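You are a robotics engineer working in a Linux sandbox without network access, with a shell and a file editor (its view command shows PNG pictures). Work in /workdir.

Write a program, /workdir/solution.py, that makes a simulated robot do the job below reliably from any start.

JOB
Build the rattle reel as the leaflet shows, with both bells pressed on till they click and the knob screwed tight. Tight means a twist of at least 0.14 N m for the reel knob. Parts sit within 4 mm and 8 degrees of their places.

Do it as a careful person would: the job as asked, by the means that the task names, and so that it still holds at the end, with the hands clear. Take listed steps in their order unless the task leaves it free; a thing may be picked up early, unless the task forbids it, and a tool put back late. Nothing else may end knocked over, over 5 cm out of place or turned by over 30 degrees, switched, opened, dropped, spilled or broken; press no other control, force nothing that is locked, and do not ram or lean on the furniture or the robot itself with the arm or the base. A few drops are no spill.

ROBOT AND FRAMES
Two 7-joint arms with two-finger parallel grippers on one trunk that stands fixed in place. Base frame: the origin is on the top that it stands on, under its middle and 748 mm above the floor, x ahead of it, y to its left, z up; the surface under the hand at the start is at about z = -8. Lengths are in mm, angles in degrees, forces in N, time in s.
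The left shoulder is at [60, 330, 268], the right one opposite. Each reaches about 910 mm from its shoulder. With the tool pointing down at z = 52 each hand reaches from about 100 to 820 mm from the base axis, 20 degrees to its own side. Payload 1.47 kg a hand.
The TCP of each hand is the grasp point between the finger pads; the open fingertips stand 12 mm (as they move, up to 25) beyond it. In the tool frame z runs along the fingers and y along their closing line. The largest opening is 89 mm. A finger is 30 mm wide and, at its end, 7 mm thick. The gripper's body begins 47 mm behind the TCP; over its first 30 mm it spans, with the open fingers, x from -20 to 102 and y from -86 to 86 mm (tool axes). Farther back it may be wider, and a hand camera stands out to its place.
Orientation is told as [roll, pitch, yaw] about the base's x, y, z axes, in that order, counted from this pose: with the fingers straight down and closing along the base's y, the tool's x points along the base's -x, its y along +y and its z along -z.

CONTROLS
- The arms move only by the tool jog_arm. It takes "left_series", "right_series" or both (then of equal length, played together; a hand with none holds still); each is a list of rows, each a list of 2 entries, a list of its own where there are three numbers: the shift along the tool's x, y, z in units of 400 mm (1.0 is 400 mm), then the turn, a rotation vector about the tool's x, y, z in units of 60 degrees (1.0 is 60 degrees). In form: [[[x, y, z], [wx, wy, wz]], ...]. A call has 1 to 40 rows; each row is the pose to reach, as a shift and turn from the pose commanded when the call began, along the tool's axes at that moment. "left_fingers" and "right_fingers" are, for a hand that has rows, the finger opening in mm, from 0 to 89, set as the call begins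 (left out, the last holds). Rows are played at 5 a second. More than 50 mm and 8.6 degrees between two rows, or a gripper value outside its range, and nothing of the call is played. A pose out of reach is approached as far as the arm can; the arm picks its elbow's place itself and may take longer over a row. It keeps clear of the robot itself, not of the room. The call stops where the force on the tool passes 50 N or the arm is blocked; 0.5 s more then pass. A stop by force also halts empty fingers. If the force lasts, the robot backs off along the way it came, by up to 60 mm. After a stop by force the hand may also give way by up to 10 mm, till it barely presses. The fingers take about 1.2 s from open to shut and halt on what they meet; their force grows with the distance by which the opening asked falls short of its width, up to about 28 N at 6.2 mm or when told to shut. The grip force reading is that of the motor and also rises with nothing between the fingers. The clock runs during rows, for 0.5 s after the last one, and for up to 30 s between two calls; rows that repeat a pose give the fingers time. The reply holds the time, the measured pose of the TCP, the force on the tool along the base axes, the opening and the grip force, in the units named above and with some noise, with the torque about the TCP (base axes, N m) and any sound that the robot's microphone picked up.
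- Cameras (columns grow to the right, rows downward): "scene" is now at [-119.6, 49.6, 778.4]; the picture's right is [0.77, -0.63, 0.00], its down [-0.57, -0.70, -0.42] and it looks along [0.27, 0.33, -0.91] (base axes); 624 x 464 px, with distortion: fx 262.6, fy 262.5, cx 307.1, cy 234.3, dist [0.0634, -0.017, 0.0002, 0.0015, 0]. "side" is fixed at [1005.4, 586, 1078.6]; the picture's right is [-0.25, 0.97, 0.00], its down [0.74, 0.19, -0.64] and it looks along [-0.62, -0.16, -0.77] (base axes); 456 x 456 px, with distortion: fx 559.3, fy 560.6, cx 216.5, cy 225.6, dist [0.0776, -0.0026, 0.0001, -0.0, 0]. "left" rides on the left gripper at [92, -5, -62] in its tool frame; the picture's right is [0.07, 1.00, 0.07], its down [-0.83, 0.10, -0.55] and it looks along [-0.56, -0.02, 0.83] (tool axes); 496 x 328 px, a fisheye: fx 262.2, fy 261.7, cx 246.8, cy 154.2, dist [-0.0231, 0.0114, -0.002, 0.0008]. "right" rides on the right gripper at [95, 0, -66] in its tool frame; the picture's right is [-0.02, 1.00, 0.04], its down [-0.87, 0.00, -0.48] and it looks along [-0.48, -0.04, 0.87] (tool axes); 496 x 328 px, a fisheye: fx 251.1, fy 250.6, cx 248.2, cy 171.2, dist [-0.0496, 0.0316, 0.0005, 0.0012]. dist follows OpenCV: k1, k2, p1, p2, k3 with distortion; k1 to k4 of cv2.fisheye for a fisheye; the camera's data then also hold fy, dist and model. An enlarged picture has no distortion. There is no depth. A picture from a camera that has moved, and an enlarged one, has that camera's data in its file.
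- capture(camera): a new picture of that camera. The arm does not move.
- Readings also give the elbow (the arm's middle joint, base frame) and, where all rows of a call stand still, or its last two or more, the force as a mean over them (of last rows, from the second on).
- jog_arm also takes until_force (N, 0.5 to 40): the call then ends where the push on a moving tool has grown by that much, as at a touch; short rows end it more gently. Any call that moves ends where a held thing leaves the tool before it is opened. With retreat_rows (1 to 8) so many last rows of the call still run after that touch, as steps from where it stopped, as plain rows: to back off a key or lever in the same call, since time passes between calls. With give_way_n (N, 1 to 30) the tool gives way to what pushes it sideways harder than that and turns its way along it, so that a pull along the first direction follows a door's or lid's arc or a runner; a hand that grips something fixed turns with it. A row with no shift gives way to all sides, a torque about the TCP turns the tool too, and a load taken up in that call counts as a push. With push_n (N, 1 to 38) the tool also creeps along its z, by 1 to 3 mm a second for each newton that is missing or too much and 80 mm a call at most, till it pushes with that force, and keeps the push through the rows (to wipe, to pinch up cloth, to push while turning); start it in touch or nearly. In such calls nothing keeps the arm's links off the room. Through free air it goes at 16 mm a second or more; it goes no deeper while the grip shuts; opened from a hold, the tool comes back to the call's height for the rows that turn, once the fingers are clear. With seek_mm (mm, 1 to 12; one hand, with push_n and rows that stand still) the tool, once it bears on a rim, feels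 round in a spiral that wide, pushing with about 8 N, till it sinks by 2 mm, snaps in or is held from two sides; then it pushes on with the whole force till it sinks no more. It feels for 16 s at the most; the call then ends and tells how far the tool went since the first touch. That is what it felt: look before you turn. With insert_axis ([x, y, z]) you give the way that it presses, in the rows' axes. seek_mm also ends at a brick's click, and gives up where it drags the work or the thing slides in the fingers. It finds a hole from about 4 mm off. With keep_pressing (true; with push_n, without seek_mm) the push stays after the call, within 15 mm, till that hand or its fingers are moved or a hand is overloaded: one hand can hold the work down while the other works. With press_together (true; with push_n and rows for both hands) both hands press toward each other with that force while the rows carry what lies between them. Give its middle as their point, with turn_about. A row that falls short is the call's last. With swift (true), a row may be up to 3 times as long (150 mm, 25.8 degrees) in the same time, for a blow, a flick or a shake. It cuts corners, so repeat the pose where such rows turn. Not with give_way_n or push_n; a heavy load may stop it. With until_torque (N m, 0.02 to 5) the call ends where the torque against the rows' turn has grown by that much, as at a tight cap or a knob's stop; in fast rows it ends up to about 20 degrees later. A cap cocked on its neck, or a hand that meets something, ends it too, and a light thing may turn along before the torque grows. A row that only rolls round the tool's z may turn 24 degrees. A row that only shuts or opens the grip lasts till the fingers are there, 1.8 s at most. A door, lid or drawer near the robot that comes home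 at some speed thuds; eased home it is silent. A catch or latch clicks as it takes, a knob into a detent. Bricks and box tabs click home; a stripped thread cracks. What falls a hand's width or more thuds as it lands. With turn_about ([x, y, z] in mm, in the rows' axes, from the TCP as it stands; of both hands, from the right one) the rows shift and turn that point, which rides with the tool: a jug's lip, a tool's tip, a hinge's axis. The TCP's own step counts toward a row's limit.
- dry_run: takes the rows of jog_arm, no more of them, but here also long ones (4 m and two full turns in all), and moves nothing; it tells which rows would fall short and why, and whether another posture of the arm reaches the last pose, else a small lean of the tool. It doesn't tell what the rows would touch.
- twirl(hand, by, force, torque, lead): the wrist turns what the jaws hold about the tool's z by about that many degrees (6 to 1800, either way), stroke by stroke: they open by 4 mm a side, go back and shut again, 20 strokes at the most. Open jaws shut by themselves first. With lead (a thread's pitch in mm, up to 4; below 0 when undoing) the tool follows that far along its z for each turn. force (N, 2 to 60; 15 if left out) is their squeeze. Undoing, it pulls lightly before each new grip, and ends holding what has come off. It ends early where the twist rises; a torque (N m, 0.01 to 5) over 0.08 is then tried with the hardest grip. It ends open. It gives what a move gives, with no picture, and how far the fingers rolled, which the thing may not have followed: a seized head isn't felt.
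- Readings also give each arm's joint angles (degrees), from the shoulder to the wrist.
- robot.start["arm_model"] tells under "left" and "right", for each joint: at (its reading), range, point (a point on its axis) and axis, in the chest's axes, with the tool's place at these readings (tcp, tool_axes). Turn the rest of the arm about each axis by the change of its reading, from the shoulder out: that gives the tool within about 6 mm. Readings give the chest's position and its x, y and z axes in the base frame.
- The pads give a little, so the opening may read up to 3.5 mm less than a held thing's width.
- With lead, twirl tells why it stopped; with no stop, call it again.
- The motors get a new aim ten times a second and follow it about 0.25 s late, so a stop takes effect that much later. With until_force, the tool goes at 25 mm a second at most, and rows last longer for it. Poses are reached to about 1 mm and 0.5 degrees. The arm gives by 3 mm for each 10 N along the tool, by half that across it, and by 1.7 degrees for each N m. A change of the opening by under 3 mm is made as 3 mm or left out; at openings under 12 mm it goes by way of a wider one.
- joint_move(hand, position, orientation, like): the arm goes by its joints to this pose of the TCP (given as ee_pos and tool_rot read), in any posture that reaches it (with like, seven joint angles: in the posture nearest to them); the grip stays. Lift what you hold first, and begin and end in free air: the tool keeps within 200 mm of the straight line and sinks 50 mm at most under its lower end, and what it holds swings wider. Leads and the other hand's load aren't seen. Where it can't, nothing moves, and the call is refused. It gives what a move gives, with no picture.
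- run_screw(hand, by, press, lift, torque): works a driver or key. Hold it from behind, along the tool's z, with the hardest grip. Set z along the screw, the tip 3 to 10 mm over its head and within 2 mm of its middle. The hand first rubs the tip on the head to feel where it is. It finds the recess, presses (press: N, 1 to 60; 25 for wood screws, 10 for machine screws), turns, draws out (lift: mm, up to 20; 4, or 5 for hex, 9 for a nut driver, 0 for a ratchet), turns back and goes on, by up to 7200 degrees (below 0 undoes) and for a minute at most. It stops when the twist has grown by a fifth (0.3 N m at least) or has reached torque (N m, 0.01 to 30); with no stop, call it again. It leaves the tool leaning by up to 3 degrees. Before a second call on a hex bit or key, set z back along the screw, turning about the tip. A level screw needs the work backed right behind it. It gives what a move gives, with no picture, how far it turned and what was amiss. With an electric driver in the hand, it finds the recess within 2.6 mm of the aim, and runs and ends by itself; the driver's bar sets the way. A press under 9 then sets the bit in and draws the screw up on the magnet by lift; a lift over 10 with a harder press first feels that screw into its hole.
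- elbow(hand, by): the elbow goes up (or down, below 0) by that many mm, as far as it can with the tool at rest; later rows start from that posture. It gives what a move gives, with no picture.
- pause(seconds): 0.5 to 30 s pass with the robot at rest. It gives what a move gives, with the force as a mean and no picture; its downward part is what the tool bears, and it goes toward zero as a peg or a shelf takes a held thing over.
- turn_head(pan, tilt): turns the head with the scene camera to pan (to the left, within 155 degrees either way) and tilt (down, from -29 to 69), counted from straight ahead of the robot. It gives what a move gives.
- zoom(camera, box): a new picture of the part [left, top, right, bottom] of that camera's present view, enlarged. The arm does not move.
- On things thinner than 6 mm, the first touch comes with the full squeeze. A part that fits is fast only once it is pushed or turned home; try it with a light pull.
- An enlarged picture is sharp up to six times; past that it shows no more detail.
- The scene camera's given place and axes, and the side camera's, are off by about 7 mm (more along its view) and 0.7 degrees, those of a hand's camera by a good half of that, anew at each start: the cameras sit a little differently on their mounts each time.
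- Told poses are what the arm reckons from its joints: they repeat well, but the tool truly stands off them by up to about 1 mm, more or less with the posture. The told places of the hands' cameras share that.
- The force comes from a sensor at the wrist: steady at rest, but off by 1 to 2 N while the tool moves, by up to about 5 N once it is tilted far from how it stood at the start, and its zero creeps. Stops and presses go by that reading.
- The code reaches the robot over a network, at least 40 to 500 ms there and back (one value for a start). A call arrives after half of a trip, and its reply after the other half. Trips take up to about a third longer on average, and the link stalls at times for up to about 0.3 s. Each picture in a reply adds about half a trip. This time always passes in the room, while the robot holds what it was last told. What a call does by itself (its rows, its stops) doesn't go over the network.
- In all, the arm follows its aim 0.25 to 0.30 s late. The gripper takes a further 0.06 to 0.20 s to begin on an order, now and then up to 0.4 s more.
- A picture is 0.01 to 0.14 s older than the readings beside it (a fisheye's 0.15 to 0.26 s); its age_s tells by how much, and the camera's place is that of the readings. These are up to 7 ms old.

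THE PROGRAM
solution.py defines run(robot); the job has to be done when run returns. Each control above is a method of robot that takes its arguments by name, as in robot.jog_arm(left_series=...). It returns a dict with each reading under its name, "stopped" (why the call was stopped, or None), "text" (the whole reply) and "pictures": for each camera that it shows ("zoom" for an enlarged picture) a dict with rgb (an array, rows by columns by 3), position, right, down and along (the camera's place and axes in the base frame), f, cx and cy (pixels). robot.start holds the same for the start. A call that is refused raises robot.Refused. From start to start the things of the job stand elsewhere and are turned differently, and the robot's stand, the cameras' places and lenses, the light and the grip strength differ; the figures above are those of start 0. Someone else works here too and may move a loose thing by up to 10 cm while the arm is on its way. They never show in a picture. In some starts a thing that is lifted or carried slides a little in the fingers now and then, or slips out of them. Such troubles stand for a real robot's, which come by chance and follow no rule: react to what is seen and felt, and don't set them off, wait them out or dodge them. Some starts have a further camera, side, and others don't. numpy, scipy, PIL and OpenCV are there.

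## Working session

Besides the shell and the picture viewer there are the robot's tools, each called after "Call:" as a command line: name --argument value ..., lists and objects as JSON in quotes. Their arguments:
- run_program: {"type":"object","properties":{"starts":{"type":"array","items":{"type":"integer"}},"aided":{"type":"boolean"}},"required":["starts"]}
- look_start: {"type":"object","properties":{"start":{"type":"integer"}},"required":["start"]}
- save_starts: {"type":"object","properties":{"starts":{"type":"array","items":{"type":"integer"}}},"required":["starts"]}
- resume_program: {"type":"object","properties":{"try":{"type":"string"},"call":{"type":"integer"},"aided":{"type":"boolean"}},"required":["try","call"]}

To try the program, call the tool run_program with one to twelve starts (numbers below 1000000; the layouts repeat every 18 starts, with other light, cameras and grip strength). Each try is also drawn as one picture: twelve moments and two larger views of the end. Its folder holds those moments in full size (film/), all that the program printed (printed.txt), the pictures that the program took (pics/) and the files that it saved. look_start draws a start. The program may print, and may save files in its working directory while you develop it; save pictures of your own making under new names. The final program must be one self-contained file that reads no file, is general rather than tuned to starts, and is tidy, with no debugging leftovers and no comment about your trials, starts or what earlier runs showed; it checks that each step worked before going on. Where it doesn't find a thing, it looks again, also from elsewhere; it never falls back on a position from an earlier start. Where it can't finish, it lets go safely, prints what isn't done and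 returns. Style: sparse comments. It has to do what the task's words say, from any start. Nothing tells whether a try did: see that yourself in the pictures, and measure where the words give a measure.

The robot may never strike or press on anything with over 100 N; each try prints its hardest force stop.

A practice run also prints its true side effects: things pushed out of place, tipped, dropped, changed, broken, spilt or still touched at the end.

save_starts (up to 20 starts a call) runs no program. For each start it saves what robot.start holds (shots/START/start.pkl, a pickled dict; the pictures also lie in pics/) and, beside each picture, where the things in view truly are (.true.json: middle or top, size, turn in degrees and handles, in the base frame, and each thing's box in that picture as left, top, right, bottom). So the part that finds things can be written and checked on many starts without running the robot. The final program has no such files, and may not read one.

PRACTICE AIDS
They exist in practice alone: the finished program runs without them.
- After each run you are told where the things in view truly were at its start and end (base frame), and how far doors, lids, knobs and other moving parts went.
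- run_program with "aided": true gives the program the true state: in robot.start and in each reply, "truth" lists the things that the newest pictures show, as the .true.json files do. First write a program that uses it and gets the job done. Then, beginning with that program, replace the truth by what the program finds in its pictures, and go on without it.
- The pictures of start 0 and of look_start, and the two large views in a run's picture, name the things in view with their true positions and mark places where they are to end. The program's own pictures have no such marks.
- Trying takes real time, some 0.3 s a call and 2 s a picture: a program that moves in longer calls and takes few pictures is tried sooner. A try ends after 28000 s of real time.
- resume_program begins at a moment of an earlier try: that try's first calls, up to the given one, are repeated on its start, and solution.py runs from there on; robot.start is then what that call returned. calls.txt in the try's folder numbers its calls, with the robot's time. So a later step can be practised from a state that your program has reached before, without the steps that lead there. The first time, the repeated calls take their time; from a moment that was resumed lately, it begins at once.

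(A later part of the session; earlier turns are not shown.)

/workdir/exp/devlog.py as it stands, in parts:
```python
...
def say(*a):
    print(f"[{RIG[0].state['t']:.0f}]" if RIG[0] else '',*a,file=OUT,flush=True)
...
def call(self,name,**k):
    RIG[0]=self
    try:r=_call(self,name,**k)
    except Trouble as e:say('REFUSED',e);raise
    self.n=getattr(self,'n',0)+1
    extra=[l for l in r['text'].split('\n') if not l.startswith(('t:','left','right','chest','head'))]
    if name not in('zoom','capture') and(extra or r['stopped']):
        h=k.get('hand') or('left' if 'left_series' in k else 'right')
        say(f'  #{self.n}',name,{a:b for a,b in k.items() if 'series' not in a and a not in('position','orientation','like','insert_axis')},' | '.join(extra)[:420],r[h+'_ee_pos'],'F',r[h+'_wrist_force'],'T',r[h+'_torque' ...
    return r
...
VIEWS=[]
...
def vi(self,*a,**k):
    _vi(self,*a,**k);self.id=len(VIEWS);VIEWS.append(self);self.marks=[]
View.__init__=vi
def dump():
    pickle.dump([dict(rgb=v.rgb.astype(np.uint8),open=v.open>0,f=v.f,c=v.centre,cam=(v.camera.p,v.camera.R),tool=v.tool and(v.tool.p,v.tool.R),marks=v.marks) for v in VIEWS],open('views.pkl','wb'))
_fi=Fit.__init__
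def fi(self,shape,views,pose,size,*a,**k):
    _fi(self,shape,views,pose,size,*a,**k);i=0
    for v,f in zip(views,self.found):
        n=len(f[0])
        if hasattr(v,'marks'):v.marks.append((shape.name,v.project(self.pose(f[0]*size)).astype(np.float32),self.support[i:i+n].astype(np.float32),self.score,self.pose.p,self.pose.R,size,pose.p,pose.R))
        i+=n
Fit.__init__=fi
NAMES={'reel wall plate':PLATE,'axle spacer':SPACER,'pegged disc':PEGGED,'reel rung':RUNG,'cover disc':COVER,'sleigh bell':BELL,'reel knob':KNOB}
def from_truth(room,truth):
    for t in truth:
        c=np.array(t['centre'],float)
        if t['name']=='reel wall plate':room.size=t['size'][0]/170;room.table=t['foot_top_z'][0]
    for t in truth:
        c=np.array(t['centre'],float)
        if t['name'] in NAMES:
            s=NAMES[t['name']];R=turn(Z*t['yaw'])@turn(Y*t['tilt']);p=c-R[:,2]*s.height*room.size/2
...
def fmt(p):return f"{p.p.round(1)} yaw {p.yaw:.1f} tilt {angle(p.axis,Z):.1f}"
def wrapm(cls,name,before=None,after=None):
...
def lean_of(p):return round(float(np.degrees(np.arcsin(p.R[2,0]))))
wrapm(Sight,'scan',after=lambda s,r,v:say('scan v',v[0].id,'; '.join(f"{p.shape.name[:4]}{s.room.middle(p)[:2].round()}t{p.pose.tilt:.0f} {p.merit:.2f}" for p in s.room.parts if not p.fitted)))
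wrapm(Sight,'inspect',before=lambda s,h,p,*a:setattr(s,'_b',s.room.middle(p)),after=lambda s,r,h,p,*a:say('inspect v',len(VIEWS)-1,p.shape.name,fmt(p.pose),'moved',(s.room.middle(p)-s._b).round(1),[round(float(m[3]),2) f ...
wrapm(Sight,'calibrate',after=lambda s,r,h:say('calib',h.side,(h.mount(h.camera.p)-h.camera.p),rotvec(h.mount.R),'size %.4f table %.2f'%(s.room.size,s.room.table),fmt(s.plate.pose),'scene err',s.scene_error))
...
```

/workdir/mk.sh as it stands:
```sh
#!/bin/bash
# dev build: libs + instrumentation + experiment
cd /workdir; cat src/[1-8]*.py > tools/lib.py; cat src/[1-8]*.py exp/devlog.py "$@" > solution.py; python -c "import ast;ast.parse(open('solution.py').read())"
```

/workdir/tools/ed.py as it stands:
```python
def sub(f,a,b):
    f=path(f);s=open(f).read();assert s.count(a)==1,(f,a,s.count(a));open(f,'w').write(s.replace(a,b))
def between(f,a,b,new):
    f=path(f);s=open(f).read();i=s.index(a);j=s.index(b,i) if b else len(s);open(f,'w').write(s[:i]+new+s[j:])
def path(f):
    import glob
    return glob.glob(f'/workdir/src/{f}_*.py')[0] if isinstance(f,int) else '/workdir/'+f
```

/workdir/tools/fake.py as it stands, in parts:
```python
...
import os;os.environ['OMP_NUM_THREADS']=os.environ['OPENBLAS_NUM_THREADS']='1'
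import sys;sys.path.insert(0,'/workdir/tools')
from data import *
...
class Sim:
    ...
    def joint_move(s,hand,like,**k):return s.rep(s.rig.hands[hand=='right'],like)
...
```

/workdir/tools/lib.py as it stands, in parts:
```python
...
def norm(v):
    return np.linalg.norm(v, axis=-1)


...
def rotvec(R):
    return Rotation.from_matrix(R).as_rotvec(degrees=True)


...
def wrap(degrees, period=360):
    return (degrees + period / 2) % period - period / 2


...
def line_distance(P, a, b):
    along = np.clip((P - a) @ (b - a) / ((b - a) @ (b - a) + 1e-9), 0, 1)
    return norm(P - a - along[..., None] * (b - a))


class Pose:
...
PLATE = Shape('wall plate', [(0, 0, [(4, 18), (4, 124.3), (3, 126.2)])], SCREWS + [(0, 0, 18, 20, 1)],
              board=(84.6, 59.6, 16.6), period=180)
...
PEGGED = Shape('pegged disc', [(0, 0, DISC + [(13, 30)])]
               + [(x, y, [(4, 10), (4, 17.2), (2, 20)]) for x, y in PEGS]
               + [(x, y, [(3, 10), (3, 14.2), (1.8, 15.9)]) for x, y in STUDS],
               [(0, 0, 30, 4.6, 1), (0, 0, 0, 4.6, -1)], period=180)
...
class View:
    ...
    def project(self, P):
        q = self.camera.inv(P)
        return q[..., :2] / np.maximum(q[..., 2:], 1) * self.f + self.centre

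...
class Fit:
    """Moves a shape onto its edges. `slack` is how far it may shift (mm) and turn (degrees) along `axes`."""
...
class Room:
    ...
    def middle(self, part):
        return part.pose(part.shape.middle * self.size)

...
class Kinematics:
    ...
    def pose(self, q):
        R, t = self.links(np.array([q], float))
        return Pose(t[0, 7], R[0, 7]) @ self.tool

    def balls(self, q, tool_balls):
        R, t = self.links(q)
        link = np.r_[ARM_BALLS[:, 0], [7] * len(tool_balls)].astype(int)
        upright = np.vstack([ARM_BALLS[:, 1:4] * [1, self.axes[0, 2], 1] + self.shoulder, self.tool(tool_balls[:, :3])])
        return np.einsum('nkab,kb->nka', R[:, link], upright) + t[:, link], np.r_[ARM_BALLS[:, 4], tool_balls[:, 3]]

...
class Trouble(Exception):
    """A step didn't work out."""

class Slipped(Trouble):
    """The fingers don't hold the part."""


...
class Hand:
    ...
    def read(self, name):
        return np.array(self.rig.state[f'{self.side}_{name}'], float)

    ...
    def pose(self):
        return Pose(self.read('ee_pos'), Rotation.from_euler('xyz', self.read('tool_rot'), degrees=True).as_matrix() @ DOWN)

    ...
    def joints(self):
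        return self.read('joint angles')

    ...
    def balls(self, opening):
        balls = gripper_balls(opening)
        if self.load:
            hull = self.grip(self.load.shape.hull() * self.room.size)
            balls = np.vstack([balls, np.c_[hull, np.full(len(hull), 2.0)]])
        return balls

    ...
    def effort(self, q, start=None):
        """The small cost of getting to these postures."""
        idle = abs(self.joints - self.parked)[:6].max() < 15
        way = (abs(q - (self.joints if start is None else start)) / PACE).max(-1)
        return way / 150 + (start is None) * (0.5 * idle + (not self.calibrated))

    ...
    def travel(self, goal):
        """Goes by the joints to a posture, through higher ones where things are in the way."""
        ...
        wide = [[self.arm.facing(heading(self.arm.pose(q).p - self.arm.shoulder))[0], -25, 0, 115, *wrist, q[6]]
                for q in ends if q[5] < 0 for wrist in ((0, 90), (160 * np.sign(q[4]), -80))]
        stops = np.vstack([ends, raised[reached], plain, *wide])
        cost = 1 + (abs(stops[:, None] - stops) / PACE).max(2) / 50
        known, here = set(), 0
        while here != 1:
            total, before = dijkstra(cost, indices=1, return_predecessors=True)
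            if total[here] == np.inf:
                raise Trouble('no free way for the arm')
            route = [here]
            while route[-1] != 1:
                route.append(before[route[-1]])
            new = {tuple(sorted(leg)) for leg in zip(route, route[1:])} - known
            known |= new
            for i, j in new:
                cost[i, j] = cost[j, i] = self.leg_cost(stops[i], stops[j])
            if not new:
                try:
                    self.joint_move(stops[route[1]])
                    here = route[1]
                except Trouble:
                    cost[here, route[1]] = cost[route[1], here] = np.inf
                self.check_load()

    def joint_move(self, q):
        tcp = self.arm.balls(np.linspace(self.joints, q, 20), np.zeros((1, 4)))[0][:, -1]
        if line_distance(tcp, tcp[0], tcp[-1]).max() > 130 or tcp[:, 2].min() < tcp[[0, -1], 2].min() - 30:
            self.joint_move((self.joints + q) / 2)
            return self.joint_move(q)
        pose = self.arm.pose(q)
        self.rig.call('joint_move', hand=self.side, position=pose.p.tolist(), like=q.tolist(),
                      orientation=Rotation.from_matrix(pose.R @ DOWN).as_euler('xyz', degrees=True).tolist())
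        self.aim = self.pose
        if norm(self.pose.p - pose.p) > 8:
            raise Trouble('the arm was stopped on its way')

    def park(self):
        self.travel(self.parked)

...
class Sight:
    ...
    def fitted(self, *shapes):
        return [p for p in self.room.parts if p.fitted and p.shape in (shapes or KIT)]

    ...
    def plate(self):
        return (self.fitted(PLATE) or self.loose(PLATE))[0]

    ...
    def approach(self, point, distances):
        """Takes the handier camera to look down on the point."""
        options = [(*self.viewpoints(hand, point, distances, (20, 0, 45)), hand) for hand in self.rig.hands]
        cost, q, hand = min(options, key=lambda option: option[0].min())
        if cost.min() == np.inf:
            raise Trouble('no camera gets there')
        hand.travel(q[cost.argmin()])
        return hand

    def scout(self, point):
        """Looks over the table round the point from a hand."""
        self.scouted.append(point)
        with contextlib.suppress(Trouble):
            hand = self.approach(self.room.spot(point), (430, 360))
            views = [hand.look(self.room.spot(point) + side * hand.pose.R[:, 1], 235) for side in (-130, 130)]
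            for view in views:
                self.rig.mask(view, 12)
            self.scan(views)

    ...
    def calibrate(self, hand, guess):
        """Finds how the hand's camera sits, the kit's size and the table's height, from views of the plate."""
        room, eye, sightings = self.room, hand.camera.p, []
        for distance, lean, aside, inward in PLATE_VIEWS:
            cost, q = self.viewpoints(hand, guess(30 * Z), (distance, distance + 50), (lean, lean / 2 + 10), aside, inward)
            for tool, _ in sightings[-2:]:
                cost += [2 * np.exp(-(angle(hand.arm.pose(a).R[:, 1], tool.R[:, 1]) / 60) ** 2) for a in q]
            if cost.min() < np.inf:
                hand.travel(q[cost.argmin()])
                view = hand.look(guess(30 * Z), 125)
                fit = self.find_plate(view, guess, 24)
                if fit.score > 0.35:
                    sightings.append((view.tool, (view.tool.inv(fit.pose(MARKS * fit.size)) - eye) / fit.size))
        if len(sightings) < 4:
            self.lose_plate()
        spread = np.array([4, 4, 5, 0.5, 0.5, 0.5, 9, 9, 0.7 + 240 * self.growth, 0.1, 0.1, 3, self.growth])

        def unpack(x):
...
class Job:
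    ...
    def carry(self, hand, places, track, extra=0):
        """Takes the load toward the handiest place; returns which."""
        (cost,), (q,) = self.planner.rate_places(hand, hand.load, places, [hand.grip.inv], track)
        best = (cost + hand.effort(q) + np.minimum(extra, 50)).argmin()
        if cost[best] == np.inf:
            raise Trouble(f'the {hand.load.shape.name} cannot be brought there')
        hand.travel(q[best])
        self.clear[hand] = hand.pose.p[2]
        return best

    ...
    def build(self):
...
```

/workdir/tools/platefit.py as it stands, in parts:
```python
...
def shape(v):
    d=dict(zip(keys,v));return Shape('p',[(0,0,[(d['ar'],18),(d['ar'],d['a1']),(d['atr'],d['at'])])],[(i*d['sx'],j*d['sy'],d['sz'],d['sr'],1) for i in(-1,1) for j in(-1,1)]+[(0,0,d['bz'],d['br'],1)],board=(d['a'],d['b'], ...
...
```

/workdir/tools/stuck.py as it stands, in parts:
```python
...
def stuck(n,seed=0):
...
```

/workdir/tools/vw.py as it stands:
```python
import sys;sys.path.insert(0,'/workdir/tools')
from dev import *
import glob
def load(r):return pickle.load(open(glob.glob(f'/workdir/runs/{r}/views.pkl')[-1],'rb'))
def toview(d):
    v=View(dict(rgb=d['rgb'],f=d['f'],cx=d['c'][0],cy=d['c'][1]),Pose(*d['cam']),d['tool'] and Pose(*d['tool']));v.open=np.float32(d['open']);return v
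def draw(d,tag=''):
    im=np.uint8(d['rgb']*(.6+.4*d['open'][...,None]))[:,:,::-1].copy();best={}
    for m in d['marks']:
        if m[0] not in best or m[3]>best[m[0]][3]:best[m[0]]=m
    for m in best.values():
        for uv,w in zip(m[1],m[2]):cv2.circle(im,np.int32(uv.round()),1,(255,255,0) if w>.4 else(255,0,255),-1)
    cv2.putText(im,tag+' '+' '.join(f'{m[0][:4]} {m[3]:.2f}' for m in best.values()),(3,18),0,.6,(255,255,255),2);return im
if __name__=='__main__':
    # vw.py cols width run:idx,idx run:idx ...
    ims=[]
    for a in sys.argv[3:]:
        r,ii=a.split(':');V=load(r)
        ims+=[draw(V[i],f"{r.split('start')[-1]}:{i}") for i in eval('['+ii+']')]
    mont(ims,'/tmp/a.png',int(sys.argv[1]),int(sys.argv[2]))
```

```bash
cd /workdir && python - <<'EOF'
import sys;sys.path.insert(0,'/workdir/tools')
from ed import *
between(60,'    def joint_move(self, q):','        pose = self.arm.pose(q)','''    def joint_move(self, start, q):
        tcp = self.arm.balls(np.linspace(start, q, 20), np.zeros((1, 4)))[0][:, -1]
        if line_distance(tcp, tcp[0], tcp[-1]).max() > 130 or tcp[:, 2].min() < tcp[[0, -1], 2].min() - 30:
            self.joint_move(start, (start + q) / 2)
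            return self.joint_move((start + q) / 2, q)
''')
sub(60,"self.joint_move(stops[route[1]])","self.joint_move(self.joints, stops[route[1]])")
between(70,'        cost, q, hand = min(options','    def scout(','''        for cost, q, hand in sorted(options, key=lambda option: option[0].min()):
            if hand.visit(cost, q) is not None:
                return hand
        raise Trouble('no camera gets there')

''')
sub(70,'''            if cost.min() < np.inf:
                hand.travel(q[cost.argmin()])
''','''            if hand.visit(cost, q) is not None:
''')
sub(60,'''    def park(self''','''    def visit(self, cost, q):
        """Goes to the cheapest of the postures that it finds a way to; returns which, if any."""
        for i in np.argsort(cost)[:min(4, np.isfinite(cost).sum())]:
            with contextlib.suppress(NoWay):
                self.travel(q[i])
                return i

    def park(self''')
sub(60,"raise Trouble('no free way for the arm')","raise NoWay('no free way for the arm')")
sub(60,'class Slipped(','''class NoWay(Trouble):
    """The arm can't get there."""


class Slipped(''')
between(80,'        best = (cost + hand.effort(q) + np.min','        self.clear[hand] = hand.pose','''        best = hand.visit(cost + hand.effort(q) + np.minimum(extra, 50), q)
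        if best is None:
            raise NoWay(f'the {hand.load.shape.name} cannot be brought there')
''')
between('exp/devlog.py','_fi=Fit','NAMES=','''_fi=Fit.__init__
def fi(self,shape,v,pose,size,*a,**k):
    _fi(self,shape,v,pose,size,*a,**k)
    v.marks.append((shape.name,v.project(self.pose(self.points*self.size)).astype(np.float32),self.support.astype(np.float32),self.score,self.pose.p,self.pose.R,size,pose.p,pose.R))
Fit.__init__=fi
import builtins
def print(*a,**k):
    if 'file' not in k:say('>>>',*a)
    builtins.print(*a,**k)
def terr(shape,pose,R=np.eye(3)):
    room=RIG[0].room;c=pose(Z*shape.height*room.size/2)
    T=[t for t in VIEWS[-1].truth or[] if NAMES.get(t['name']) is shape]
    if not T:return ''
    t=min(T,key=lambda t:norm(c-t['centre']))
    return f" ERR{((c-t['centre'])@R).round(1)} y{wrap(pose.yaw-t['yaw'],shape.period or 360) if shape.period or t['tilt']>45 else 0:.0f} t{t['tilt']}"
''')
sub('exp/devlog.py',"self.marks=[]","self.marks=[];self.truth=RIG[0].state.get('truth')")
sub('exp/devlog.py',"marks=v.marks)","marks=v.marks,truth=v.truth)")
sub('exp/devlog.py',"rgb=v.rgb.astype(np.uint8),open=v.open>0","rgb=cv2.imencode('.jpg',v.rgb.astype(np.uint8),[1,96])[1],open=cv2.imencode('.png',np.uint8(v.open>0))[1]")
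sub('exp/devlog.py',"' | '.join(extra)[:420]","' | '.join(e.split(';')[0].replace('the force on the tool changed by as much as was asked','touch') for e in extra)[:260]")
between('exp/devlog.py',"wrapm(Sight,'inspect'",None,'''sc=lambda v:' '.join('%.2f'%m[3] for m in v.marks)
wrapm(Sight,'inspect',before=lambda s,h,p,*a:setattr(s,'_b',s.room.middle(p)),after=lambda s,r,h,p,*a:say('inspect v',len(VIEWS)-1,p.shape.name,fmt(p.pose),'moved',(s.room.middle(p)-s._b)[:2].round(1),sc(VIEWS[-1]),terr(p.shape,p.pose)))
wrapm(Sight,'dismiss',before=lambda s,p:say('dismiss v',len(VIEWS)-1,p.shape.name,fmt(p.pose),sc(VIEWS[-1]),terr(p.shape,p.pose)))
wrapm(Sight,'lose_plate',before=lambda s:say('lose v',len(VIEWS)-1,[sc(v) for v in VIEWS[-6:]],terr(PLATE,s.plate.pose)))
wrapm(Sight,'calibrate',after=lambda s,r,h,g:say('calib',h.side,(h.mount(h.camera.p)-h.camera.p),rotvec(h.mount.R),'size %.4f table %.2f'%(s.room.size,s.room.table),fmt(s.plate.pose),'scene err',s.scene_error,terr(PLATE,s.plate.pose)))
wrapm(Sight,'watch_reel',after=lambda s,r,h,*a:say('reel v',r.id,fmt(s.plate.pose),sc(r),terr(PLATE,s.plate.pose),*[terr(PEGGED,p.pose) for p in s.fitted(PEGGED)]))
def _is(s,r,h,p,*a):
    v=VIEWS[-1];m=v.marks[-1];say('seated v',v.id,p.shape.name,r,'%.2f dz %.1f'%(m[3],m[4][2]-m[7][2]),terr(p.shape,p.pose))
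wrapm(Sight,'is_seated',after=_is)
def _wl(s,r,h,*a):
    v=VIEWS[-1];m=max(v.marks,key=lambda m:m[3]);c=h.load.shape.middle;was=v.tool@s._g
    say('load v',v.id,h.load.shape.name[:4],'shift',((Pose(m[4],m[5])(c)-was(c))@v.tool.R).round(1),'turn',(rotvec(m[5]@was.R.T)@v.tool.R).round(1),'%.2f'%m[3],h.opening,'prior',terr(h.load.shape,was,v.tool.R),'now',terr(h.load.shape,v.tool@h.grip,v.tool.R))
wrapm(Sight,'watch_load',before=lambda s,h,*a:setattr(s,'_g',h.grip),after=_wl)
wrapm(Job,'pick',before=lambda s,p:say('PICK',p.part.shape.name,'lay' if p.places else'fit',p.hand.side,'cost %.1f'%p.cost,'lean',lean_of(p.part.pose@p.hold),p.posture.round(),'call',s.rig.n))
wrapm(Job,'slide',after=lambda s,r,h,t,*a:say('slide',r,h.pose.p-t.p,'F',h.read('wrist_force'),'call',s.rig.n,h.joints.round()))
for _n in('press','screw','start_thread','stroke'):
    wrapm(Job,_n,after=lambda s,r,h,*a,_n=_n,**k:say(_n,r,h.pose.p,'F',h.read('wrist_force'),'T',h.read('torque'),'call',s.rig.n))
def _jm(h,r,a,q):
    if abs(h.joints-q).max()>10:say('POSTURE',q.round(),h.joints.round())
wrapm(Hand,'joint_move',after=_jm)
''')
sub('tools/vw.py',"def load(r):return pickle.load(open(glob.glob(f'/workdir/runs/{r}/views.pkl')[-1],'rb'))","""def load(r):
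    V=pickle.load(open(glob.glob(f'/workdir/runs/{r}/views.pkl')[-1],'rb'))
    for d in V:
        if d['rgb'].ndim<3:d['rgb']=cv2.imdecode(d['rgb'],1);d['open']=cv2.imdecode(d['open'],0)>0
    return V""")
EOF
cat > exp/run2.py <<'EOF'
def run(robot):
    import traceback
    try:Job(robot).build()
    except Exception:say(traceback.format_exc())
    say('END cpu',time.process_time());dump()
EOF
./mk.sh exp/run2.py; timeout 200 python tools/fake.py '[2]'
```

```text
2 0 21s OK call6 spL38:4 peL38:3 be~L-30:12 beL0:4 be~L-36:13 beL0:4 ruL0:2 ruL0:2 ruL0:3 calr6 ruR0:3 coR0:3 knR0:2
```

Call:
run_program --starts '[20,11,23,17]' --aided true

```text
start 20: the program ran to its end; ended at 634 s after 372 calls; force stops 0; side effects: reel nut is still touched; picture: runs/014_start20/film.png
truly, at the start (base frame, mm): reel wall plate middle [276.0, -40.0, 58.0], turned -94.0 degrees; axle spacer middle [183.0, 120.0, 3.0], turned -139.0 degrees; pegged disc middle [407.0, 141.0, 11.0], turned -38.0 degrees; reel rung middle [310.0, -320.0, 26.0], turned 119.0 degrees; reel rung middle [139.0, -50.0, 26.0], turned 1.0 degrees; reel rung middle [474.0, -63.0, 26.0], turned 3.0 degrees; reel rung middle [419.0, -91.0, 26.0], turned 100.0 degrees; cover disc middle [227.0, 214.0, 9.0], turned -74.0 degrees; sleigh bell middle [453.0, -288.0, 6.0], turned 141.0 degrees; sleigh bell middle [293.0, -174.0, 6.0], turned -44.0 degrees; reel knob middle [432.0, 35.0, 6.0], turned -133.0 degrees; reel leaflet middle [624.0, -135.0, 119.0], turned -87.0 degrees; decoy wing middle [325.0, -520.0, 7.0], turned -127.0 degrees
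truly, at the end (base frame, mm): reel wall plate middle [275.0, -37.0, 58.0], turned -94.0 degrees; axle spacer middle [275.0, -37.0, 20.0], turned -157.0 degrees; pegged disc middle [275.0, -37.0, 42.0], turned -94.0 degrees; reel rung middle [236.0, -35.0, 67.0], turned -109.0 degrees; reel rung middle [278.0, 2.0, 67.0], turned 43.0 degrees; reel rung middle [273.0, -76.0, 67.0], turned 74.0 degrees; reel rung middle [314.0, -40.0, 67.0], turned 157.0 degrees; cover disc middle [275.0, -37.0, 99.0], turned -4.0 degrees; sleigh bell middle [253.0, -12.0, 50.0], turned 81.0 degrees; sleigh bell middle [297.0, -62.0, 50.0], turned 83.0 degrees; reel knob middle [275.0, -37.0, 131.0], turned -123.0 degrees; reel leaflet middle [624.0, -135.0, 119.0], turned -87.0 degrees; mailer right inner wall middle [56.0, 730.0, -3.0], turned to -0.0 degrees (shut 90.0, open 0.0); label feeder middle [107.0, 584.0, 33.0], turned -70.0 degrees; mailer right lid wing middle [213.0, 819.0, -3.0], turned to 0.0 degrees (shut 90.0, open 0.0)
truly, parts that move: mailer right inner wall turns from 90 (shut) to 0 (open) degrees: -0 at the start, -0 to -0 on the way, -0 at the end; mailer right lid wing turns from 90 (shut) to 0 (open) degrees: 0 at the start, 0 to 0 on the way, 0 at the end

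start 11: the program ran to its end; ended at 4843 s after 4051 calls; force stops 0; side effects: none; picture: runs/014_start11/film.png
truly, at the start (base frame, mm): reel wall plate middle [231.0, 280.0, 52.0], turned -90.0 degrees; axle spacer middle [273.0, 425.0, -2.0], turned 84.0 degrees; pegged disc middle [456.0, 629.0, 6.0], turned 11.0 degrees; reel rung middle [151.0, 414.0, 21.0], turned 167.0 degrees; reel rung middle [393.0, 216.0, 21.0], turned -171.0 degrees; reel rung middle [87.0, 137.0, 21.0], turned 75.0 degrees; reel rung middle [71.0, 223.0, 21.0], turned -50.0 degrees; cover disc middle [118.0, 658.0, 4.0], turned -171.0 degrees; sleigh bell middle [366.0, 295.0, 2.0], turned -127.0 degrees; sleigh bell middle [334.0, 456.0, 2.0], turned -92.0 degrees; reel knob middle [184.0, 451.0, 2.0], turned 87.0 degrees; decoy back middle [413.0, -58.0, 16.0], turned -107.0 degrees; decoy wing middle [318.0, -7.0, 4.0], turned -103.0 degrees; reel leaflet middle [573.0, 281.0, 117.0], turned -82.0 degrees; decoy wing middle [217.0, -46.0, 4.0], turned -95.0 degrees
truly, at the end (base frame, mm): reel wall plate middle [230.0, 281.0, 52.0], turned -90.0 degrees; axle spacer middle [230.0, 281.0, 16.0], turned 24.0 degrees; pegged disc middle [229.0, 282.0, 37.0], turned -92.0 degrees; reel rung middle [151.0, 414.0, 21.0], turned 167.0 degrees; reel rung middle [393.0, 216.0, 21.0], turned -171.0 degrees; reel rung middle [87.0, 137.0, 21.0], turned 75.0 degrees; reel rung middle [71.0, 223.0, 21.0], turned -50.0 degrees; cover disc middle [118.0, 658.0, 4.0], turned -171.0 degrees; sleigh bell middle [412.0, 309.0, 4.0], turned 0.0 degrees; sleigh bell middle [251.0, 258.0, 45.0], turned 134.0 degrees; reel knob middle [184.0, 451.0, 2.0], turned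 87.0 degrees
Setback: the bell cannot be brought there
Setback: the bell cannot be brought there
Setback: the bell cannot be brought there
Setback: the bell cannot be brought there
Setback: the bell cannot be brought there
Setback: the bell cannot be brought there
Setback: the bell cannot be brought there
Setback: the bell cannot be brought there
Setback: the bell cannot be brought there
Setback: the bell cannot be brought there
Setback: the bell cannot be brought there
Setback: the bell cannot be brought there
Setback: the bell cannot be brought there

start 23: the program ran to its end; ended at 1041 s after 492 calls; force stops 0; side effects: reel nut is still touched; picture: runs/014_start23/film.png
truly, at the start (base frame, mm): reel wall plate middle [258.0, 56.0, 61.0], turned -93.0 degrees; axle spacer middle [448.0, -202.0, 5.0], turned -95.0 degrees; pegged disc middle [301.0, 373.0, 13.0], turned -60.0 degrees; reel rung middle [423.0, -34.0, 28.0], turned -79.0 degrees; reel rung middle [63.0, -176.0, 28.0], turned 126.0 degrees; reel rung middle [251.0, -94.0, 28.0], turned 0.0 degrees; reel rung middle [353.0, 68.0, 28.0], turned 129.0 degrees; cover disc middle [36.0, 146.0, 11.0], turned 127.0 degrees; sleigh bell middle [311.0, 224.0, 8.0], turned -107.0 degrees; sleigh bell middle [392.0, -97.0, 8.0], turned 116.0 degrees; reel knob middle [154.0, 42.0, 8.0], turned 3.0 degrees; reel leaflet middle [574.0, 96.0, 128.0], turned -91.0 degrees
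truly, at the end (base frame, mm): reel wall plate middle [251.0, 53.0, 61.0], turned -87.0 degrees; axle spacer middle [251.0, 53.0, 23.0], turned -62.0 degrees; pegged disc middle [251.0, 53.0, 45.0], turned 93.0 degrees; reel rung middle [291.0, 55.0, 70.0], turned -152.0 degrees; reel rung middle [250.0, 93.0, 70.0], turned -50.0 degrees; reel rung middle [253.0, 14.0, 70.0], turned -43.0 degrees; reel rung middle [211.0, 52.0, 70.0], turned 146.0 degrees; cover disc middle [252.0, 53.0, 102.0], turned -178.0 degrees; sleigh bell middle [227.0, 76.0, 53.0], turned 113.0 degrees; sleigh bell middle [276.0, 31.0, 53.0], turned -44.0 degrees; reel knob middle [251.0, 53.0, 134.0], turned -33.0 degrees; reel leaflet middle [574.0, 96.0, 128.0], turned -91.0 degrees; label feeder middle [175.0, 752.0, 34.0], turned -70.0 degrees; mailer right inner wall middle [47.0, 870.0, 0.0], turned to -0.0 degrees (shut 90.0, open 0.0); mailer right wall top middle [48.0, 902.0, 0.0], turned to -0.0 degrees (shut 90.0, open 0.0); mailer right outer wall middle [48.0, 934.0, 0.0], turned to -0.0 degrees (shut 90.0, open 0.0)
truly, parts that move: mailer right front ear turns from 90 (shut) to 0 (open) degrees: -0 at the start, -0 to -0 on the way, -0 at the end; mailer right inner wall turns from 90 (shut) to 0 (open) degrees: -0 at the start, -0 to -0 on the way, -0 at the end; mailer right wall top turns from 90 (shut) to 0 (open) degrees: -0 at the start, -0 to -0 on the way, -0 at the end; mailer right outer wall turns from 90 (shut) to 0 (open) degrees: -0 at the start, -0 to -0 on the way, -0 at the end
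Setback: the bell is not in the fingers
Setback: the bell lies otherwise than it seemed
Setback: the plate is not where it was
Setback: the cover disc does not go on
Setback: the cover disc lies otherwise than it seemed

start 17: the program ran to its end; ended at 665 s after 408 calls; force stops 0; side effects: reel nut is still touched; picture: runs/014_start17/film.png
truly, at the start (base frame, mm): reel wall plate middle [413.0, 5.0, 58.0], turned -171.0 degrees; axle spacer middle [404.0, -167.0, 5.0], turned -121.0 degrees; pegged disc middle [179.0, 38.0, 13.0], turned 12.0 degrees; reel rung middle [427.0, 91.0, 27.0], turned 53.0 degrees; reel rung middle [579.0, 4.0, 27.0], turned -157.0 degrees; reel rung middle [636.0, 257.0, 27.0], turned -165.0 degrees; reel rung middle [513.0, 118.0, 27.0], turned -143.0 degrees; cover disc middle [149.0, -168.0, 11.0], turned -167.0 degrees; sleigh bell middle [638.0, 23.0, 8.0], turned 107.0 degrees; sleigh bell middle [588.0, 81.0, 8.0], turned 56.0 degrees; reel knob middle [430.0, 162.0, 8.0], turned 54.0 degrees; reel leaflet middle [401.0, 340.0, 123.0], turned 7.0 degrees
truly, at the end (base frame, mm): reel wall plate middle [414.0, 6.0, 58.0], turned -171.0 degrees; axle spacer middle [414.0, 6.0, 22.0], turned -97.0 degrees; pegged disc middle [414.0, 6.0, 43.0], turned -81.0 degrees; reel rung middle [419.0, -32.0, 67.0], turned -60.0 degrees; reel rung middle [451.0, 12.0, 67.0], turned 138.0 degrees; reel rung middle [408.0, 43.0, 67.0], turned -127.0 degrees; reel rung middle [377.0, 0.0, 67.0], turned 135.0 degrees; cover disc middle [414.0, 5.0, 98.0], turned -81.0 degrees; sleigh bell middle [397.0, -19.0, 51.0], turned 166.0 degrees; sleigh bell middle [432.0, 30.0, 51.0], turned 93.0 degrees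; reel knob middle [414.0, 6.0, 127.0], turned 33.0 degrees; reel leaflet middle [401.0, 340.0, 123.0], turned 7.0 degrees; decoy wing middle [816.0, 70.0, 11.0], turned 18.0 degrees
Setback: the pegged disc lies otherwise than it seemed
NOT SEATED bell False
NOT SEATED bell False
```

```bash
cd /workdir
f(){ sed 's/\.0\b//g; s/, /,/g; s/  */ /g; s/\[ /[/g; s/ \]/]/g; s/jog_arm //; s/stopped in row//; s/ hand):/)/'; }
grep -v 'reel v\|PICK' runs/014_start20/out.txt | f | cut -c1-190 | tail -75
```

```text
[258] press True [292.4 -64.8 86.8] F [1.7 -2.6 5.2] T [-0.08 -0.09 0.] call 139
[261] seated v 35 bell True 0.63 dz -0.3 ERR[-0. 0.3 0.3] y0 t0
[272] inspect v 36 bell [462.6 -295.7 7.9] yaw -37.7 tilt 94 moved [-4.1 2.6] 0.56 0.56 0.24 0.33 ERR[-0.8 0.3 1.] y-179 t94
[283] load v 37 bell shift [-1.1 -0.4 2.8] turn [-0. 0.4 -0.] 0.69 19.8 prior ERR[0.4 -0.1 -1.7] y131 t94 now ERR[0.4 -0.1 -1.7] y131 t94
[290] load v 38 bell shift [-1.5 -0.3 2.5] turn [0. 0.7 0.1] 0.80 19.8 prior ERR[-0.1 0.2 -2.3] y0 t1 now ERR[-0.1 0.2 -2.3] y0 t1
[296] #161 {'until_force': 4}  11 (left) touch [339.5,-206.2,24.8] F [-0.2,0.1,0.5] T [-0.02,0.04,-0.01]
[303] inspect v 39 bell [319.2 -213.3 -3.8] yaw 0 tilt 0 moved [-1.2 -0.2] 0.58 0.32 0.35 0.36 ERR[0.2 0.7 0.3] y0 t0
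[314] load v 40 bell shift [-0.3 -0.2 0.8] turn [-0.1 -0.3 -0.] 0.67 20.5 prior ERR[-0.8 0.3 -0.3] y0 t0 now ERR[-0.8 0.3 -0.3] y0 t0
[320] load v 41 bell shift [-0.2 -0.3 1.4] turn [-0. -0.4 -0.] 0.71 20.5 prior ERR[-0.8 -0.6 -1.2] y0 t0 now ERR[-0.8 -0.6 -1.2] y0 t0
[332] slide True [-0.24 -0.57 0.93] F [0. -0.3 0.6] call 186 [57. 2. 3. 144. 0. 34. 5.]
[347] #196 {} heard: snap [254.8,-10.8,85.4] F [-1.8,3.4,19.8] T [0.05,-0.06,0.03]
[350] press True [254.5 -8.9 86.1] F [0.3 -0.7 3.3] T [-0.07 -0.08 0.01] call 199
[354] seated v 43 bell True 0.66 dz -1.3 ERR[-0.1 0.9 0.9] y0 t0
[364] inspect v 44 rung [474.4 -62.5 -3.8] yaw 0 tilt 0 moved [0. -0.7] 0.84 0.29 0.14 0.17 ERR[0.4 0.5 0.] y0 t0
[374] load v 45 rung shift [-0.5 -0.4 0.8] turn [0. 0.3 -0.] 0.74 18.6 prior ERR[-0.8 0. -0.] y0 t0 now ERR[-0.8 0. -0.] y0 t0
[379] load v 46 rung shift [-0.4 0.1 1.] turn [-0.1 0.3 0.] 0.75 18.6 prior ERR[-0.5 -0.6 -0.1] y0 t0 now ERR[-0.5 -0.6 -0.1] y0 t0
[391] slide True [-0.36 -0.45 -0.08] F [-0.3 -0.1 0.5] call 222 [59. 10. 4. 130. -1. 40. 99.]
[396] seated v 48 rung True 0.75 dz -0.6 ERR[-0.9 1.1 -0.2] y0 t0
[403] inspect v 49 rung [419.3 -90. -3.8] yaw 0 tilt 0 moved [0.8 -0.4] 0.80 0.37 0.16 0.20 ERR[0.3 1. 0.] y0 t0
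[412] load v 50 rung shift [-0.8 -0.3 0.8] turn [-0.5 0.4 -0.] 0.76 18.2 prior ERR[0.3 0. -0.] y0 t1 now ERR[0.3 0. -0.] y0 t1
[416] load v 51 rung shift [-0.4 -0. 0.6] turn [-0.5 0.4 -0.] 0.71 18.2 prior ERR[-0.5 -0.4 -0.4] y0 t0 now ERR[-0.5 -0.4 -0.4] y0 t0
[429] slide True [0.12 -0.78 -0.37] F [-0.5 0.1 1.8] call 245 [56. 9. 1. 131. -0. 40. 91.]
[434] seated v 53 rung True 0.82 dz -0.7 ERR[0.1 0. -0.1] y0 t0
[439] inspect v 54 rung [138.8 -49.7 -3.8] yaw 0 tilt 0 moved [0.2 0.] 0.80 0.21 0.21 0.31 ERR[-0.2 0.3 0.] y0 t0
[452] load v 55 rung shift [-1. -0.4 0.8] turn [-0.6 0.4 0.1] 0.78 18.6 prior ERR[-0.2 -0.1 -0.] y0 t1 now ERR[-0.2 -0.1 -0.] y0 t1
[457] load v 56 rung shift [-1. -0.6 0.7] turn [-0.5 0.5 0.] 0.76 18.6 prior ERR[0.1 0.3 -0.2] y0 t0 now ERR[0.1 0.3 -0.2] y0 t0
[472] slide True [0.92 -0.35 -0.43] F [0. 0. 0.6] call 275 [53. -0. 3. 143. 1. 38. 90.]
[478] seated v 58 rung True 0.77 dz -0.3 ERR[-0.4 0.8 -0.4] y0 t0
[513] calib right [-2.15 1.67 -1.16] [-0.16 -0.2 0.35] size 0.9832 table -3.78 [274.3 -37.9 -3.7] yaw 86.3 tilt 0.1 scene err [-14.61 -12.08 1.22] ERR[0.3 0.1 0.3] y0 t0
[518] inspect v 65 rung [309.3 -319.5 -3.8] yaw 0 tilt 0 moved [-0.5 -0.7] 0.83 0.37 0.16 0.18 ERR[-0.7 0.5 0.] y0 t0
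[530] load v 66 rung shift [-0.3 0.4 0.7] turn [0.9 0.3 -0.] 0.76 18.2 prior ERR[-0.5 0.2 -0.] y0 t1 now ERR[-0.5 0.2 -0.] y0 t1
[535] load v 67 rung shift [0.1 0.2 0.8] turn [0.9 0.4 -0.] 0.73 18.2 prior ERR[-0.6 0.7 -0.4] y0 t1 now ERR[-0.6 0.7 -0.4] y0 t1
[546] slide True [0.32 -0.09 -0.58] F [-0.2 0.3 1.6] call 315 [57. -9. 3. 153. 0. 37. 25.]
[552] seated v 69 rung True 0.76 dz -0.9 ERR[0.1 0.5 -0.1] y0 t0
[556] inspect v 70 cover disc [227.7 214.5 -3.8] yaw 16.4 tilt 0 moved [1. 0.3] 0.81 0.53 0.53 0.52 ERR[0.7 0.5 0.] y0 t0
[560] inspect v 71 cover disc [228. 214.6 -3.8] yaw 16.4 tilt 0 moved [0.3 0.1] 0.67 0.45 0.44 0.45 ERR[1. 0.6 0.] y0 t0
[572] load v 72 cove shift [1.4 0.6 -0.8] turn [0.2 0.4 0.] 0.66 25.5 prior ERR[0.3 0.7 -0.] y-1 t0 now ERR[0.3 0.7 -0.] y-1 t0
[577] load v 73 cove shift [1.2 1. -0.9] turn [0. 0.4 -0.1] 0.70 25.5 prior ERR[-0.4 -0.3 -0.9] y0 t0 now ERR[-0.4 -0.3 -0.9] y0 t0
[597] slide True [0.6 0.47 -0.13] F [0.2 -0.5 2.2] call 347 [48. -11. 6. 148. 2. 44. -116.]
[604] seated v 75 cover disc True 0.75 dz -0 ERR[0.3 0.7 0.8] y0 t0
[610] inspect v 76 knob [432.4 35.4 -3.8] yaw -0 tilt 0 moved [0.5 -0.5] 0.55 ERR[0.4 0.4 0.1] y0 t0
[622] load v 77 knob shift [-1.9 0.4 1.8] turn [-0. -4. -0.] 0.55 30.4 prior ERR[-0.4 -0. -0.] y0 t0 now ERR[-0.4 -0. -0.] y0 t0
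[626] load v 78 knob shift [-0.8 0.3 0.5] turn [-0.1 2.2 0.] 0.52 30.4 prior ERR[0.2 -0.1 -0.2] y0 t0 now ERR[0.2 -0.1 -0.2] y0 t0
[634] #372 {'until_force': 4}  7 (right) touch [275.1,-37.3,153] F [0.4,0,0.4] T [0.05,0.09,0.03]
[634] Traceback (most recent call last):
 File "solution.py",line 1699,in run
 try:Job(robot).build()
 ~~~~~~~~~~~~~~~~^^
 File "solution.py",line 1604,in build
 self.advance(self.missing()[0])
 ~~~~~~~~~~~~^^^^^^^^^^^^^^^^^^^
 File "solution.py",line 1580,in advance
 self.lay(plan.hand,plan.places) if plan.places else self.fit(plan.hand)
 ~~~~~~~~^^^^^^^^^^^
 File "solution.py",line 1455,in fit
 if self.start_thread(hand) if shape is KNOB else self.slide(hand,tool):
 ~~~~~~~~~~~~~~~~~^^^^^^
 File "solution.py",line 1671,in g
 r=f(self,*a,**k)
 File "solution.py",line 1528,in start_thread
 self.stroke(hand,5)
 ~~~~~~~~~~~^^^^^^^^^
 File "solution.py",line 1671,in g
 r=f(self,*a,**k)
 File "solution.py",line 1520,in stroke
 if not self.roll(hand,min(spare,75),9,hand.bear(push,spot) * Z,until_torque=0.12):
 ~~~~~~~~~^^^^^^^^^^^^^^^^^^^^^^^^^^^^^^^^^^^^^^^^^^^^^^^^^^^^^^^^^^^^^^^^^^^^^^^
 File "solution.py",line 1513,in roll
 return hand.jog([hand.aim.turned(turn(-Z * degrees * k / rows),axis) + shift * min(1,k / min(rows,3))
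 ~~~~~~~~~~~~~~~~~~~~~~~~~~~~~~~~~~~~~~~~~~~~~~~~~~~~~~~~~~~~~~~~~~~~~~~~~~~~~~~~~~~~~~~
 - Z * PITCH * max(0,degrees) * k / rows / 360 for k in [*range(1,rows + 1),rows]],**options)
 ^~~~~~~~~~~~~~~~~~~~~~~~~~~~~~~~~~~~~~~~~~~~~~
TypeError: unsupported operand type(s) for -: 'Pose' and 'float'

[634] END cpu 54.232742054
```

```bash
cd /workdir && cat > tools/f.sh <<'EOF'
#!/bin/bash
sed 's/\.0\b//g; s/\([0-9]\)\.\([] ]\)/\1\2/g; s/, /,/g; s/  */ /g; s/\[ /[/g; s/ \]/]/g; s/jog_arm //; s/stopped in row//; s/ hand):/)/; s/ y0 t0//g; s/ yaw -\?0 tilt 0//' | cut -c1-${1:-200}
EOF
chmod +x tools/f.sh
echo ---23; grep -B7 -A3 '>>>' runs/014_start23/out.txt | tools/f.sh 230 | head -70; echo ---17; grep -B7 'NOT SEATED' runs/014_start17/out.txt | tools/f.sh; grep -h 'POSTURE\|REFUSED' runs/014_start{20,23,17}/out.txt | tools/f.sh 300| head
```

```text
---23
[362] inspect v 42 bell [398.1 -108.5 10.4] yaw -63.8 tilt 94 moved [-1.2 1.4] 0.74 0.33 0.30 0.31 ERR[0.3 0.3 1.5] y-180 t94
[373] load v 43 bell shift [-0.6 -0.1 0.6] turn [0 0.5 0.1] 0.77 20.9 prior ERR[-0.6 0.6 -1.5] y175 t94 now ERR[-0.6 0.6 -1.5] y175 t94
[380] load v 44 bell shift [-0.6 0.5 1.1] turn [0 0.6 0] 0.79 20.9 prior ERR[0.2 -0.6 -1.5] y177 t94 now ERR[0.2 -0.6 -1.5] y177 t94
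[390] PICK bell lay left cost 11.2 lean -42 [63 63 -3 44 -18 111 -30] call 173
[399] inspect v 45 bell [390.2 -85.7 10.4] yaw 91.5 tilt 94 moved [-2.9 -0.8] 0.71 0.68 0.58 0.36 ERR[-0.4 0.1 1.5] y-100 t94
[412] load v 46 bell shift [-0.4 0.1 1.2] turn [0.1 1 0.6] 0.73 19.4 prior ERR[-1.1 -0.4 -1.1] y-100 t94 now ERR[-1.1 -0.4 -1.1] y-100 t94
[414] #185 {}  5 (left) the held thing left the tool [391.1,-115.5,104.3] F [-0.8,0.2,-0.1] T [-0.06,-0.11,-0.08]
[414] >>> Setback: the bell is not in the fingers
[419] inspect v 47 bell [389.2 -95.7 -1.3] moved [-1.9 19.8] 0.42 0.38 0.23 0.30 ERR[0.2 -2.7 2.9] y-155 t75
[419] PICK bell fit left cost 3.5 lean 0 [52 21 -0 110 -0 49 -38] call 188
[426] inspect v 48 bell [388.6 -78.3 10.4] yaw 90.8 tilt 94 moved [-0.4 4.2] 0.33 0.40 0.28 0.34 ERR[-0.2 1.6 0.5] y-64 t75
[426] >>> Setback: the bell lies otherwise than it seemed
[426] PICK bell lay left cost 11 lean -42 [63 60 -2 49 -17 109 -28] call 191
[433] inspect v 49 bell [388.9 -78.4 10.4] yaw 90 tilt 94 moved [0.1 -0.1] 0.42 0.43 0.41 0.38 ERR[-0.1 1.4 0.5] y-65 t75
[446] load v 50 bell shift [0.6 0.2 -1.3] turn [-0 0.1 -0.1] 0.74 20.2 prior ERR[-1.4 -0.1 0.6] y-69 t78 now ERR[-1.4 -0.1 0.6] y-69 t78
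--
[691] load v 77 rung shift [-1.4 -0 1.5] turn [0.1 4.5 -0] 0.36 18.4 prior ERR[-0.8 -0.6 -3.1] now ERR[-0.8 -0.6 -3.1]
[691] reel v 78 [256.7 56.4 -1.4] yaw 86.5 tilt 0.1 0.68 0.65 0.65 0.65 ERR[-0.4 0.3 0.1] y1 t0 ERR[-0.8 -0 -0.1] y-0 t0
[703] slide True [0.81 -0.86 1.16] F [-0.6 -0.9 4.1] call 341 [46 -17 3 159 1 37 79]
[710] reel v 79 [256.9 56.4 -1.6] yaw 86.5 tilt 0.1 0.68 0.67 0.67 0.67 ERR[-0.1 0.3 0] y1 t0 ERR[-0.4 0.4 0.2] y-1 t0
[710] seated v 79 rung True 0.75 dz -0.3 ERR[-0.3 1 0.4]
[740] POSTURE [65 -5 0 129 0 56 -95] [54 -5 10 129 1 56 -96]
[748] lose v 85 ['0.80 0.80','0.83 0.83','0.84 0.82','0.79 0.78','0.85 0.85','0.51 0.51'] ERR[-0.1 0.3 0] y1 t0
[748] >>> Setback: the plate is not where it was
[782] calib right [-2.36 1.52 -3.6] [0.29 -0.12 -0.25] size 0.9916 table -1.32 [257.4 56.2 -1.4] yaw 86.4 tilt 0 scene err [-8.41 16.15 3.68] ERR[0.4 0.2 0.2]
[782] PICK cover disc fit right cost 6.2 lean 0 [49 15 45 124 -15 46 67] call 375
[788] inspect v 93 cover disc [36.6 146.3 -1.3] yaw 36.9 tilt 0 moved [-0.2 -1.4] 0.60 0.32 0.32 0.32 ERR[0.6 0.3 0.6] y-0 t0
--
[884] #411 {'push_n': 8,'seek_mm': 3} the right tool went since the first touch: [0.4,-1.8,-0.7] [256.3,56.6,136.8] F [2,3.5,5.9] T [0.12,0.05,0.03]
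[884] slide False [1.08 -0.82 9.27] F [2 3.5 5.9] call 411 [56 0 7 133 0 46 -15]
[888] load v 99 cove shift [0.2 0.4 -2] turn [0.3 -0.4 0.3] 0.56 24.1 prior ERR[1.8 0.1 0.1] y-21 t0 now ERR[1.8 0.1 0.1] y-21 t0
[888] reel v 100 [253.5 51.1 -1.4] yaw 90.2 tilt 0 0.39 0.24 0.73 0.73 ERR[0.5 0 0.1] y-2 t0 ERR[0 0 -0.1] y-0 t0
[910] #425 {'until_force': 6}  8 (right) touch [254.1,52.4,136.6] F [0.3,0,0.4] T [-0.04,0.04,0.02]
[927] #426 {'push_n': 8,'seek_mm': 3} the right tool went since the first touch: [-2.3,1.8,0] [251.8,54,136.5] F [-0.9,-5.9,10.6] T [-0.12,-0.01,0.02]
[927] slide False [-1.83 2.65 9.39] F [-0.9 -5.9 10.6] call 426 [54 -0 10 134 0 47 -24]
[932] >>> Setback: the cover disc does not go on
[937] load v 101 cove shift [-0.1 0.3 3.8] turn [0.3 -0.2 0] 0.54 24.1 prior ERR[1.2 -0.4 -5.8] y-22 t1 now ERR[1.2 -0.4 -5.8] y-22 t1
[942] #433 {'until_force': 4}  8 (right) touch [345.2,-148.1,40.9] F [0.2,-0.3,-0.7] T [0.04,0.04,0.02]
[946] PICK cover disc fit right cost 1.4 lean 0 [32 -14 0 153 -0 41 -88] call 435
[948] inspect v 102 cover disc [346.4 -149.2 -1.3] yaw 52.1 tilt 0 moved [1.8 -0.4] 0.66 0.43 0.42 0.41 ERR[0.4 -0.2 0.6]
[948] >>> Setback: the cover disc lies otherwise than it seemed
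[948] PICK cover disc fit right cost 1.4 lean 0 [32 -14 0 153 -0 41 -110] call 438
[952] inspect v 103 cover disc [346.4 -149.5 -1.3] yaw 52.1 tilt 0 moved [0 -0.3] 0.67 0.43 0.43 0.41 ERR[0.4 -0.5 0.6]
[966] load v 104 cove shift [1.4 0.2 -0.9] turn [0.1 0.3 0.1] 0.71 25.6 prior ERR[-0.7 -0.1 -0.6] now ERR[-0.7 -0.1 -0.6]
---17
[262] load v 39 bell shift [-0.1 0.3 0.8] turn [-0 -0.4 -0] 0.73 19.7 prior ERR[-0.1 -0.1 -0.7] now ERR[-0.1 -0.1 -0.7]
[266] load v 40 bell shift [-0.8 0.4 1.3] turn [-0.1 -0.5 -0] 0.72 19.7 prior ERR[-0.4 0.3 -0.8] now ERR[-0.4 0.3 -0.8]
[266] reel v 41 [413 4.5 -1] yaw 8.7 tilt 0.1 0.82 0.56 0.56 0.56 ERR[-0 -0.6 0.6] y-0 t0 ERR[-0.8 -0.8 0.5] y90 t0
[277] slide True [0.13 -0.21 0.43] F [0 -0.1 0.5] call 145 [46 16 1 124 -0 39 101]
[309] press False [393.3 -19.3 85.8] F [-1 -2.3 12.1] T [-0.07 -0.03 -0.02] call 171
[313] reel v 42 [413.8 5.5 -0.8] yaw 8.7 tilt 0.1 0.83 0.29 0.58 0.33 ERR[-0.2 -0.6 0.7] y-0 t0 ERR[-0.3 -0.3 0.6] y90 t0
[313] seated v 42 bell True 0.33 dz -0.1 ERR[-1.3 -0.8 0.4]
[313] >>> NOT SEATED bell False
--
[364] load v 47 bell shift [-0.5 0.3 1.2] turn [-0.1 -0.3 -0] 0.70 19.7 prior ERR[0.1 0.8 -0.7] now ERR[0.1 0.8 -0.7]
[370] load v 48 bell shift [-0.9 -0 1.1] turn [0 -0.6 0] 0.70 19.7 prior ERR[0.2 0.5 -0.5] now ERR[0.2 0.5 -0.5]
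[370] reel v 49 [413.9 5.5 -1] yaw 8.7 tilt 0.1 0.65 0.59 0.59 0.59 ERR[-0 -0.6 0.5] y-0 t0 ERR[-0.3 -0.3 0.2] y90 t0
[380] slide True [-0.17 -0.23 0.35] F [-0.5 -0.1 0.8] call 214 [40 16 -1 125 1 39 84]
[412] press False [434.6 30 85.6] F [0 -1.5 12.4] T [-0.07 -0.06 0.06] call 240
[415] reel v 50 [413.7 5.2 -1] yaw 8.7 tilt 0.1 0.62 0.30 0.59 0.59 ERR[-0.3 -0.9 0.6] y-0 t0 ERR[-0.6 -0.5 0.5] y-90 t0
[415] seated v 50 bell True 0.57 dz 2.2 ERR[1.3 0.3 0.3]
[415] >>> NOT SEATED bell False
[42] POSTURE [78 4 0 116 -0 60 38] [67 4 11 116 -1 60 38]
[228] POSTURE [60 2 0 125 -0 53 4] [40 2 20 124 -1 54 5]
[12] POSTURE [-35 -1 6 90 -1 92 -142] [-10 -1 -18 90 -1 92 -141]
[90] POSTURE [117 4 -39 124 -24 82 144] [103 4 -24 124 -25 82 145]
[150] REFUSED joint_move was refused: it found no way there; nothing moved
[740] POSTURE [65 -5 0 129 0 56 -95] [54 -5 10 129 1 56 -96]
[191] POSTURE [-28 1 -3 94 8 91 -136] [-38 1 8 94 8 91 -136]
[333] REFUSED joint_move was refused: it found no way there; nothing moved
[436] POSTURE [46 -3 -0 117 0 65 11] [32 -3 14 117 1 65 11]
[438] POSTURE [46 0 -0 124 0 55 11] [32 1 14 124 0 56 11]
```

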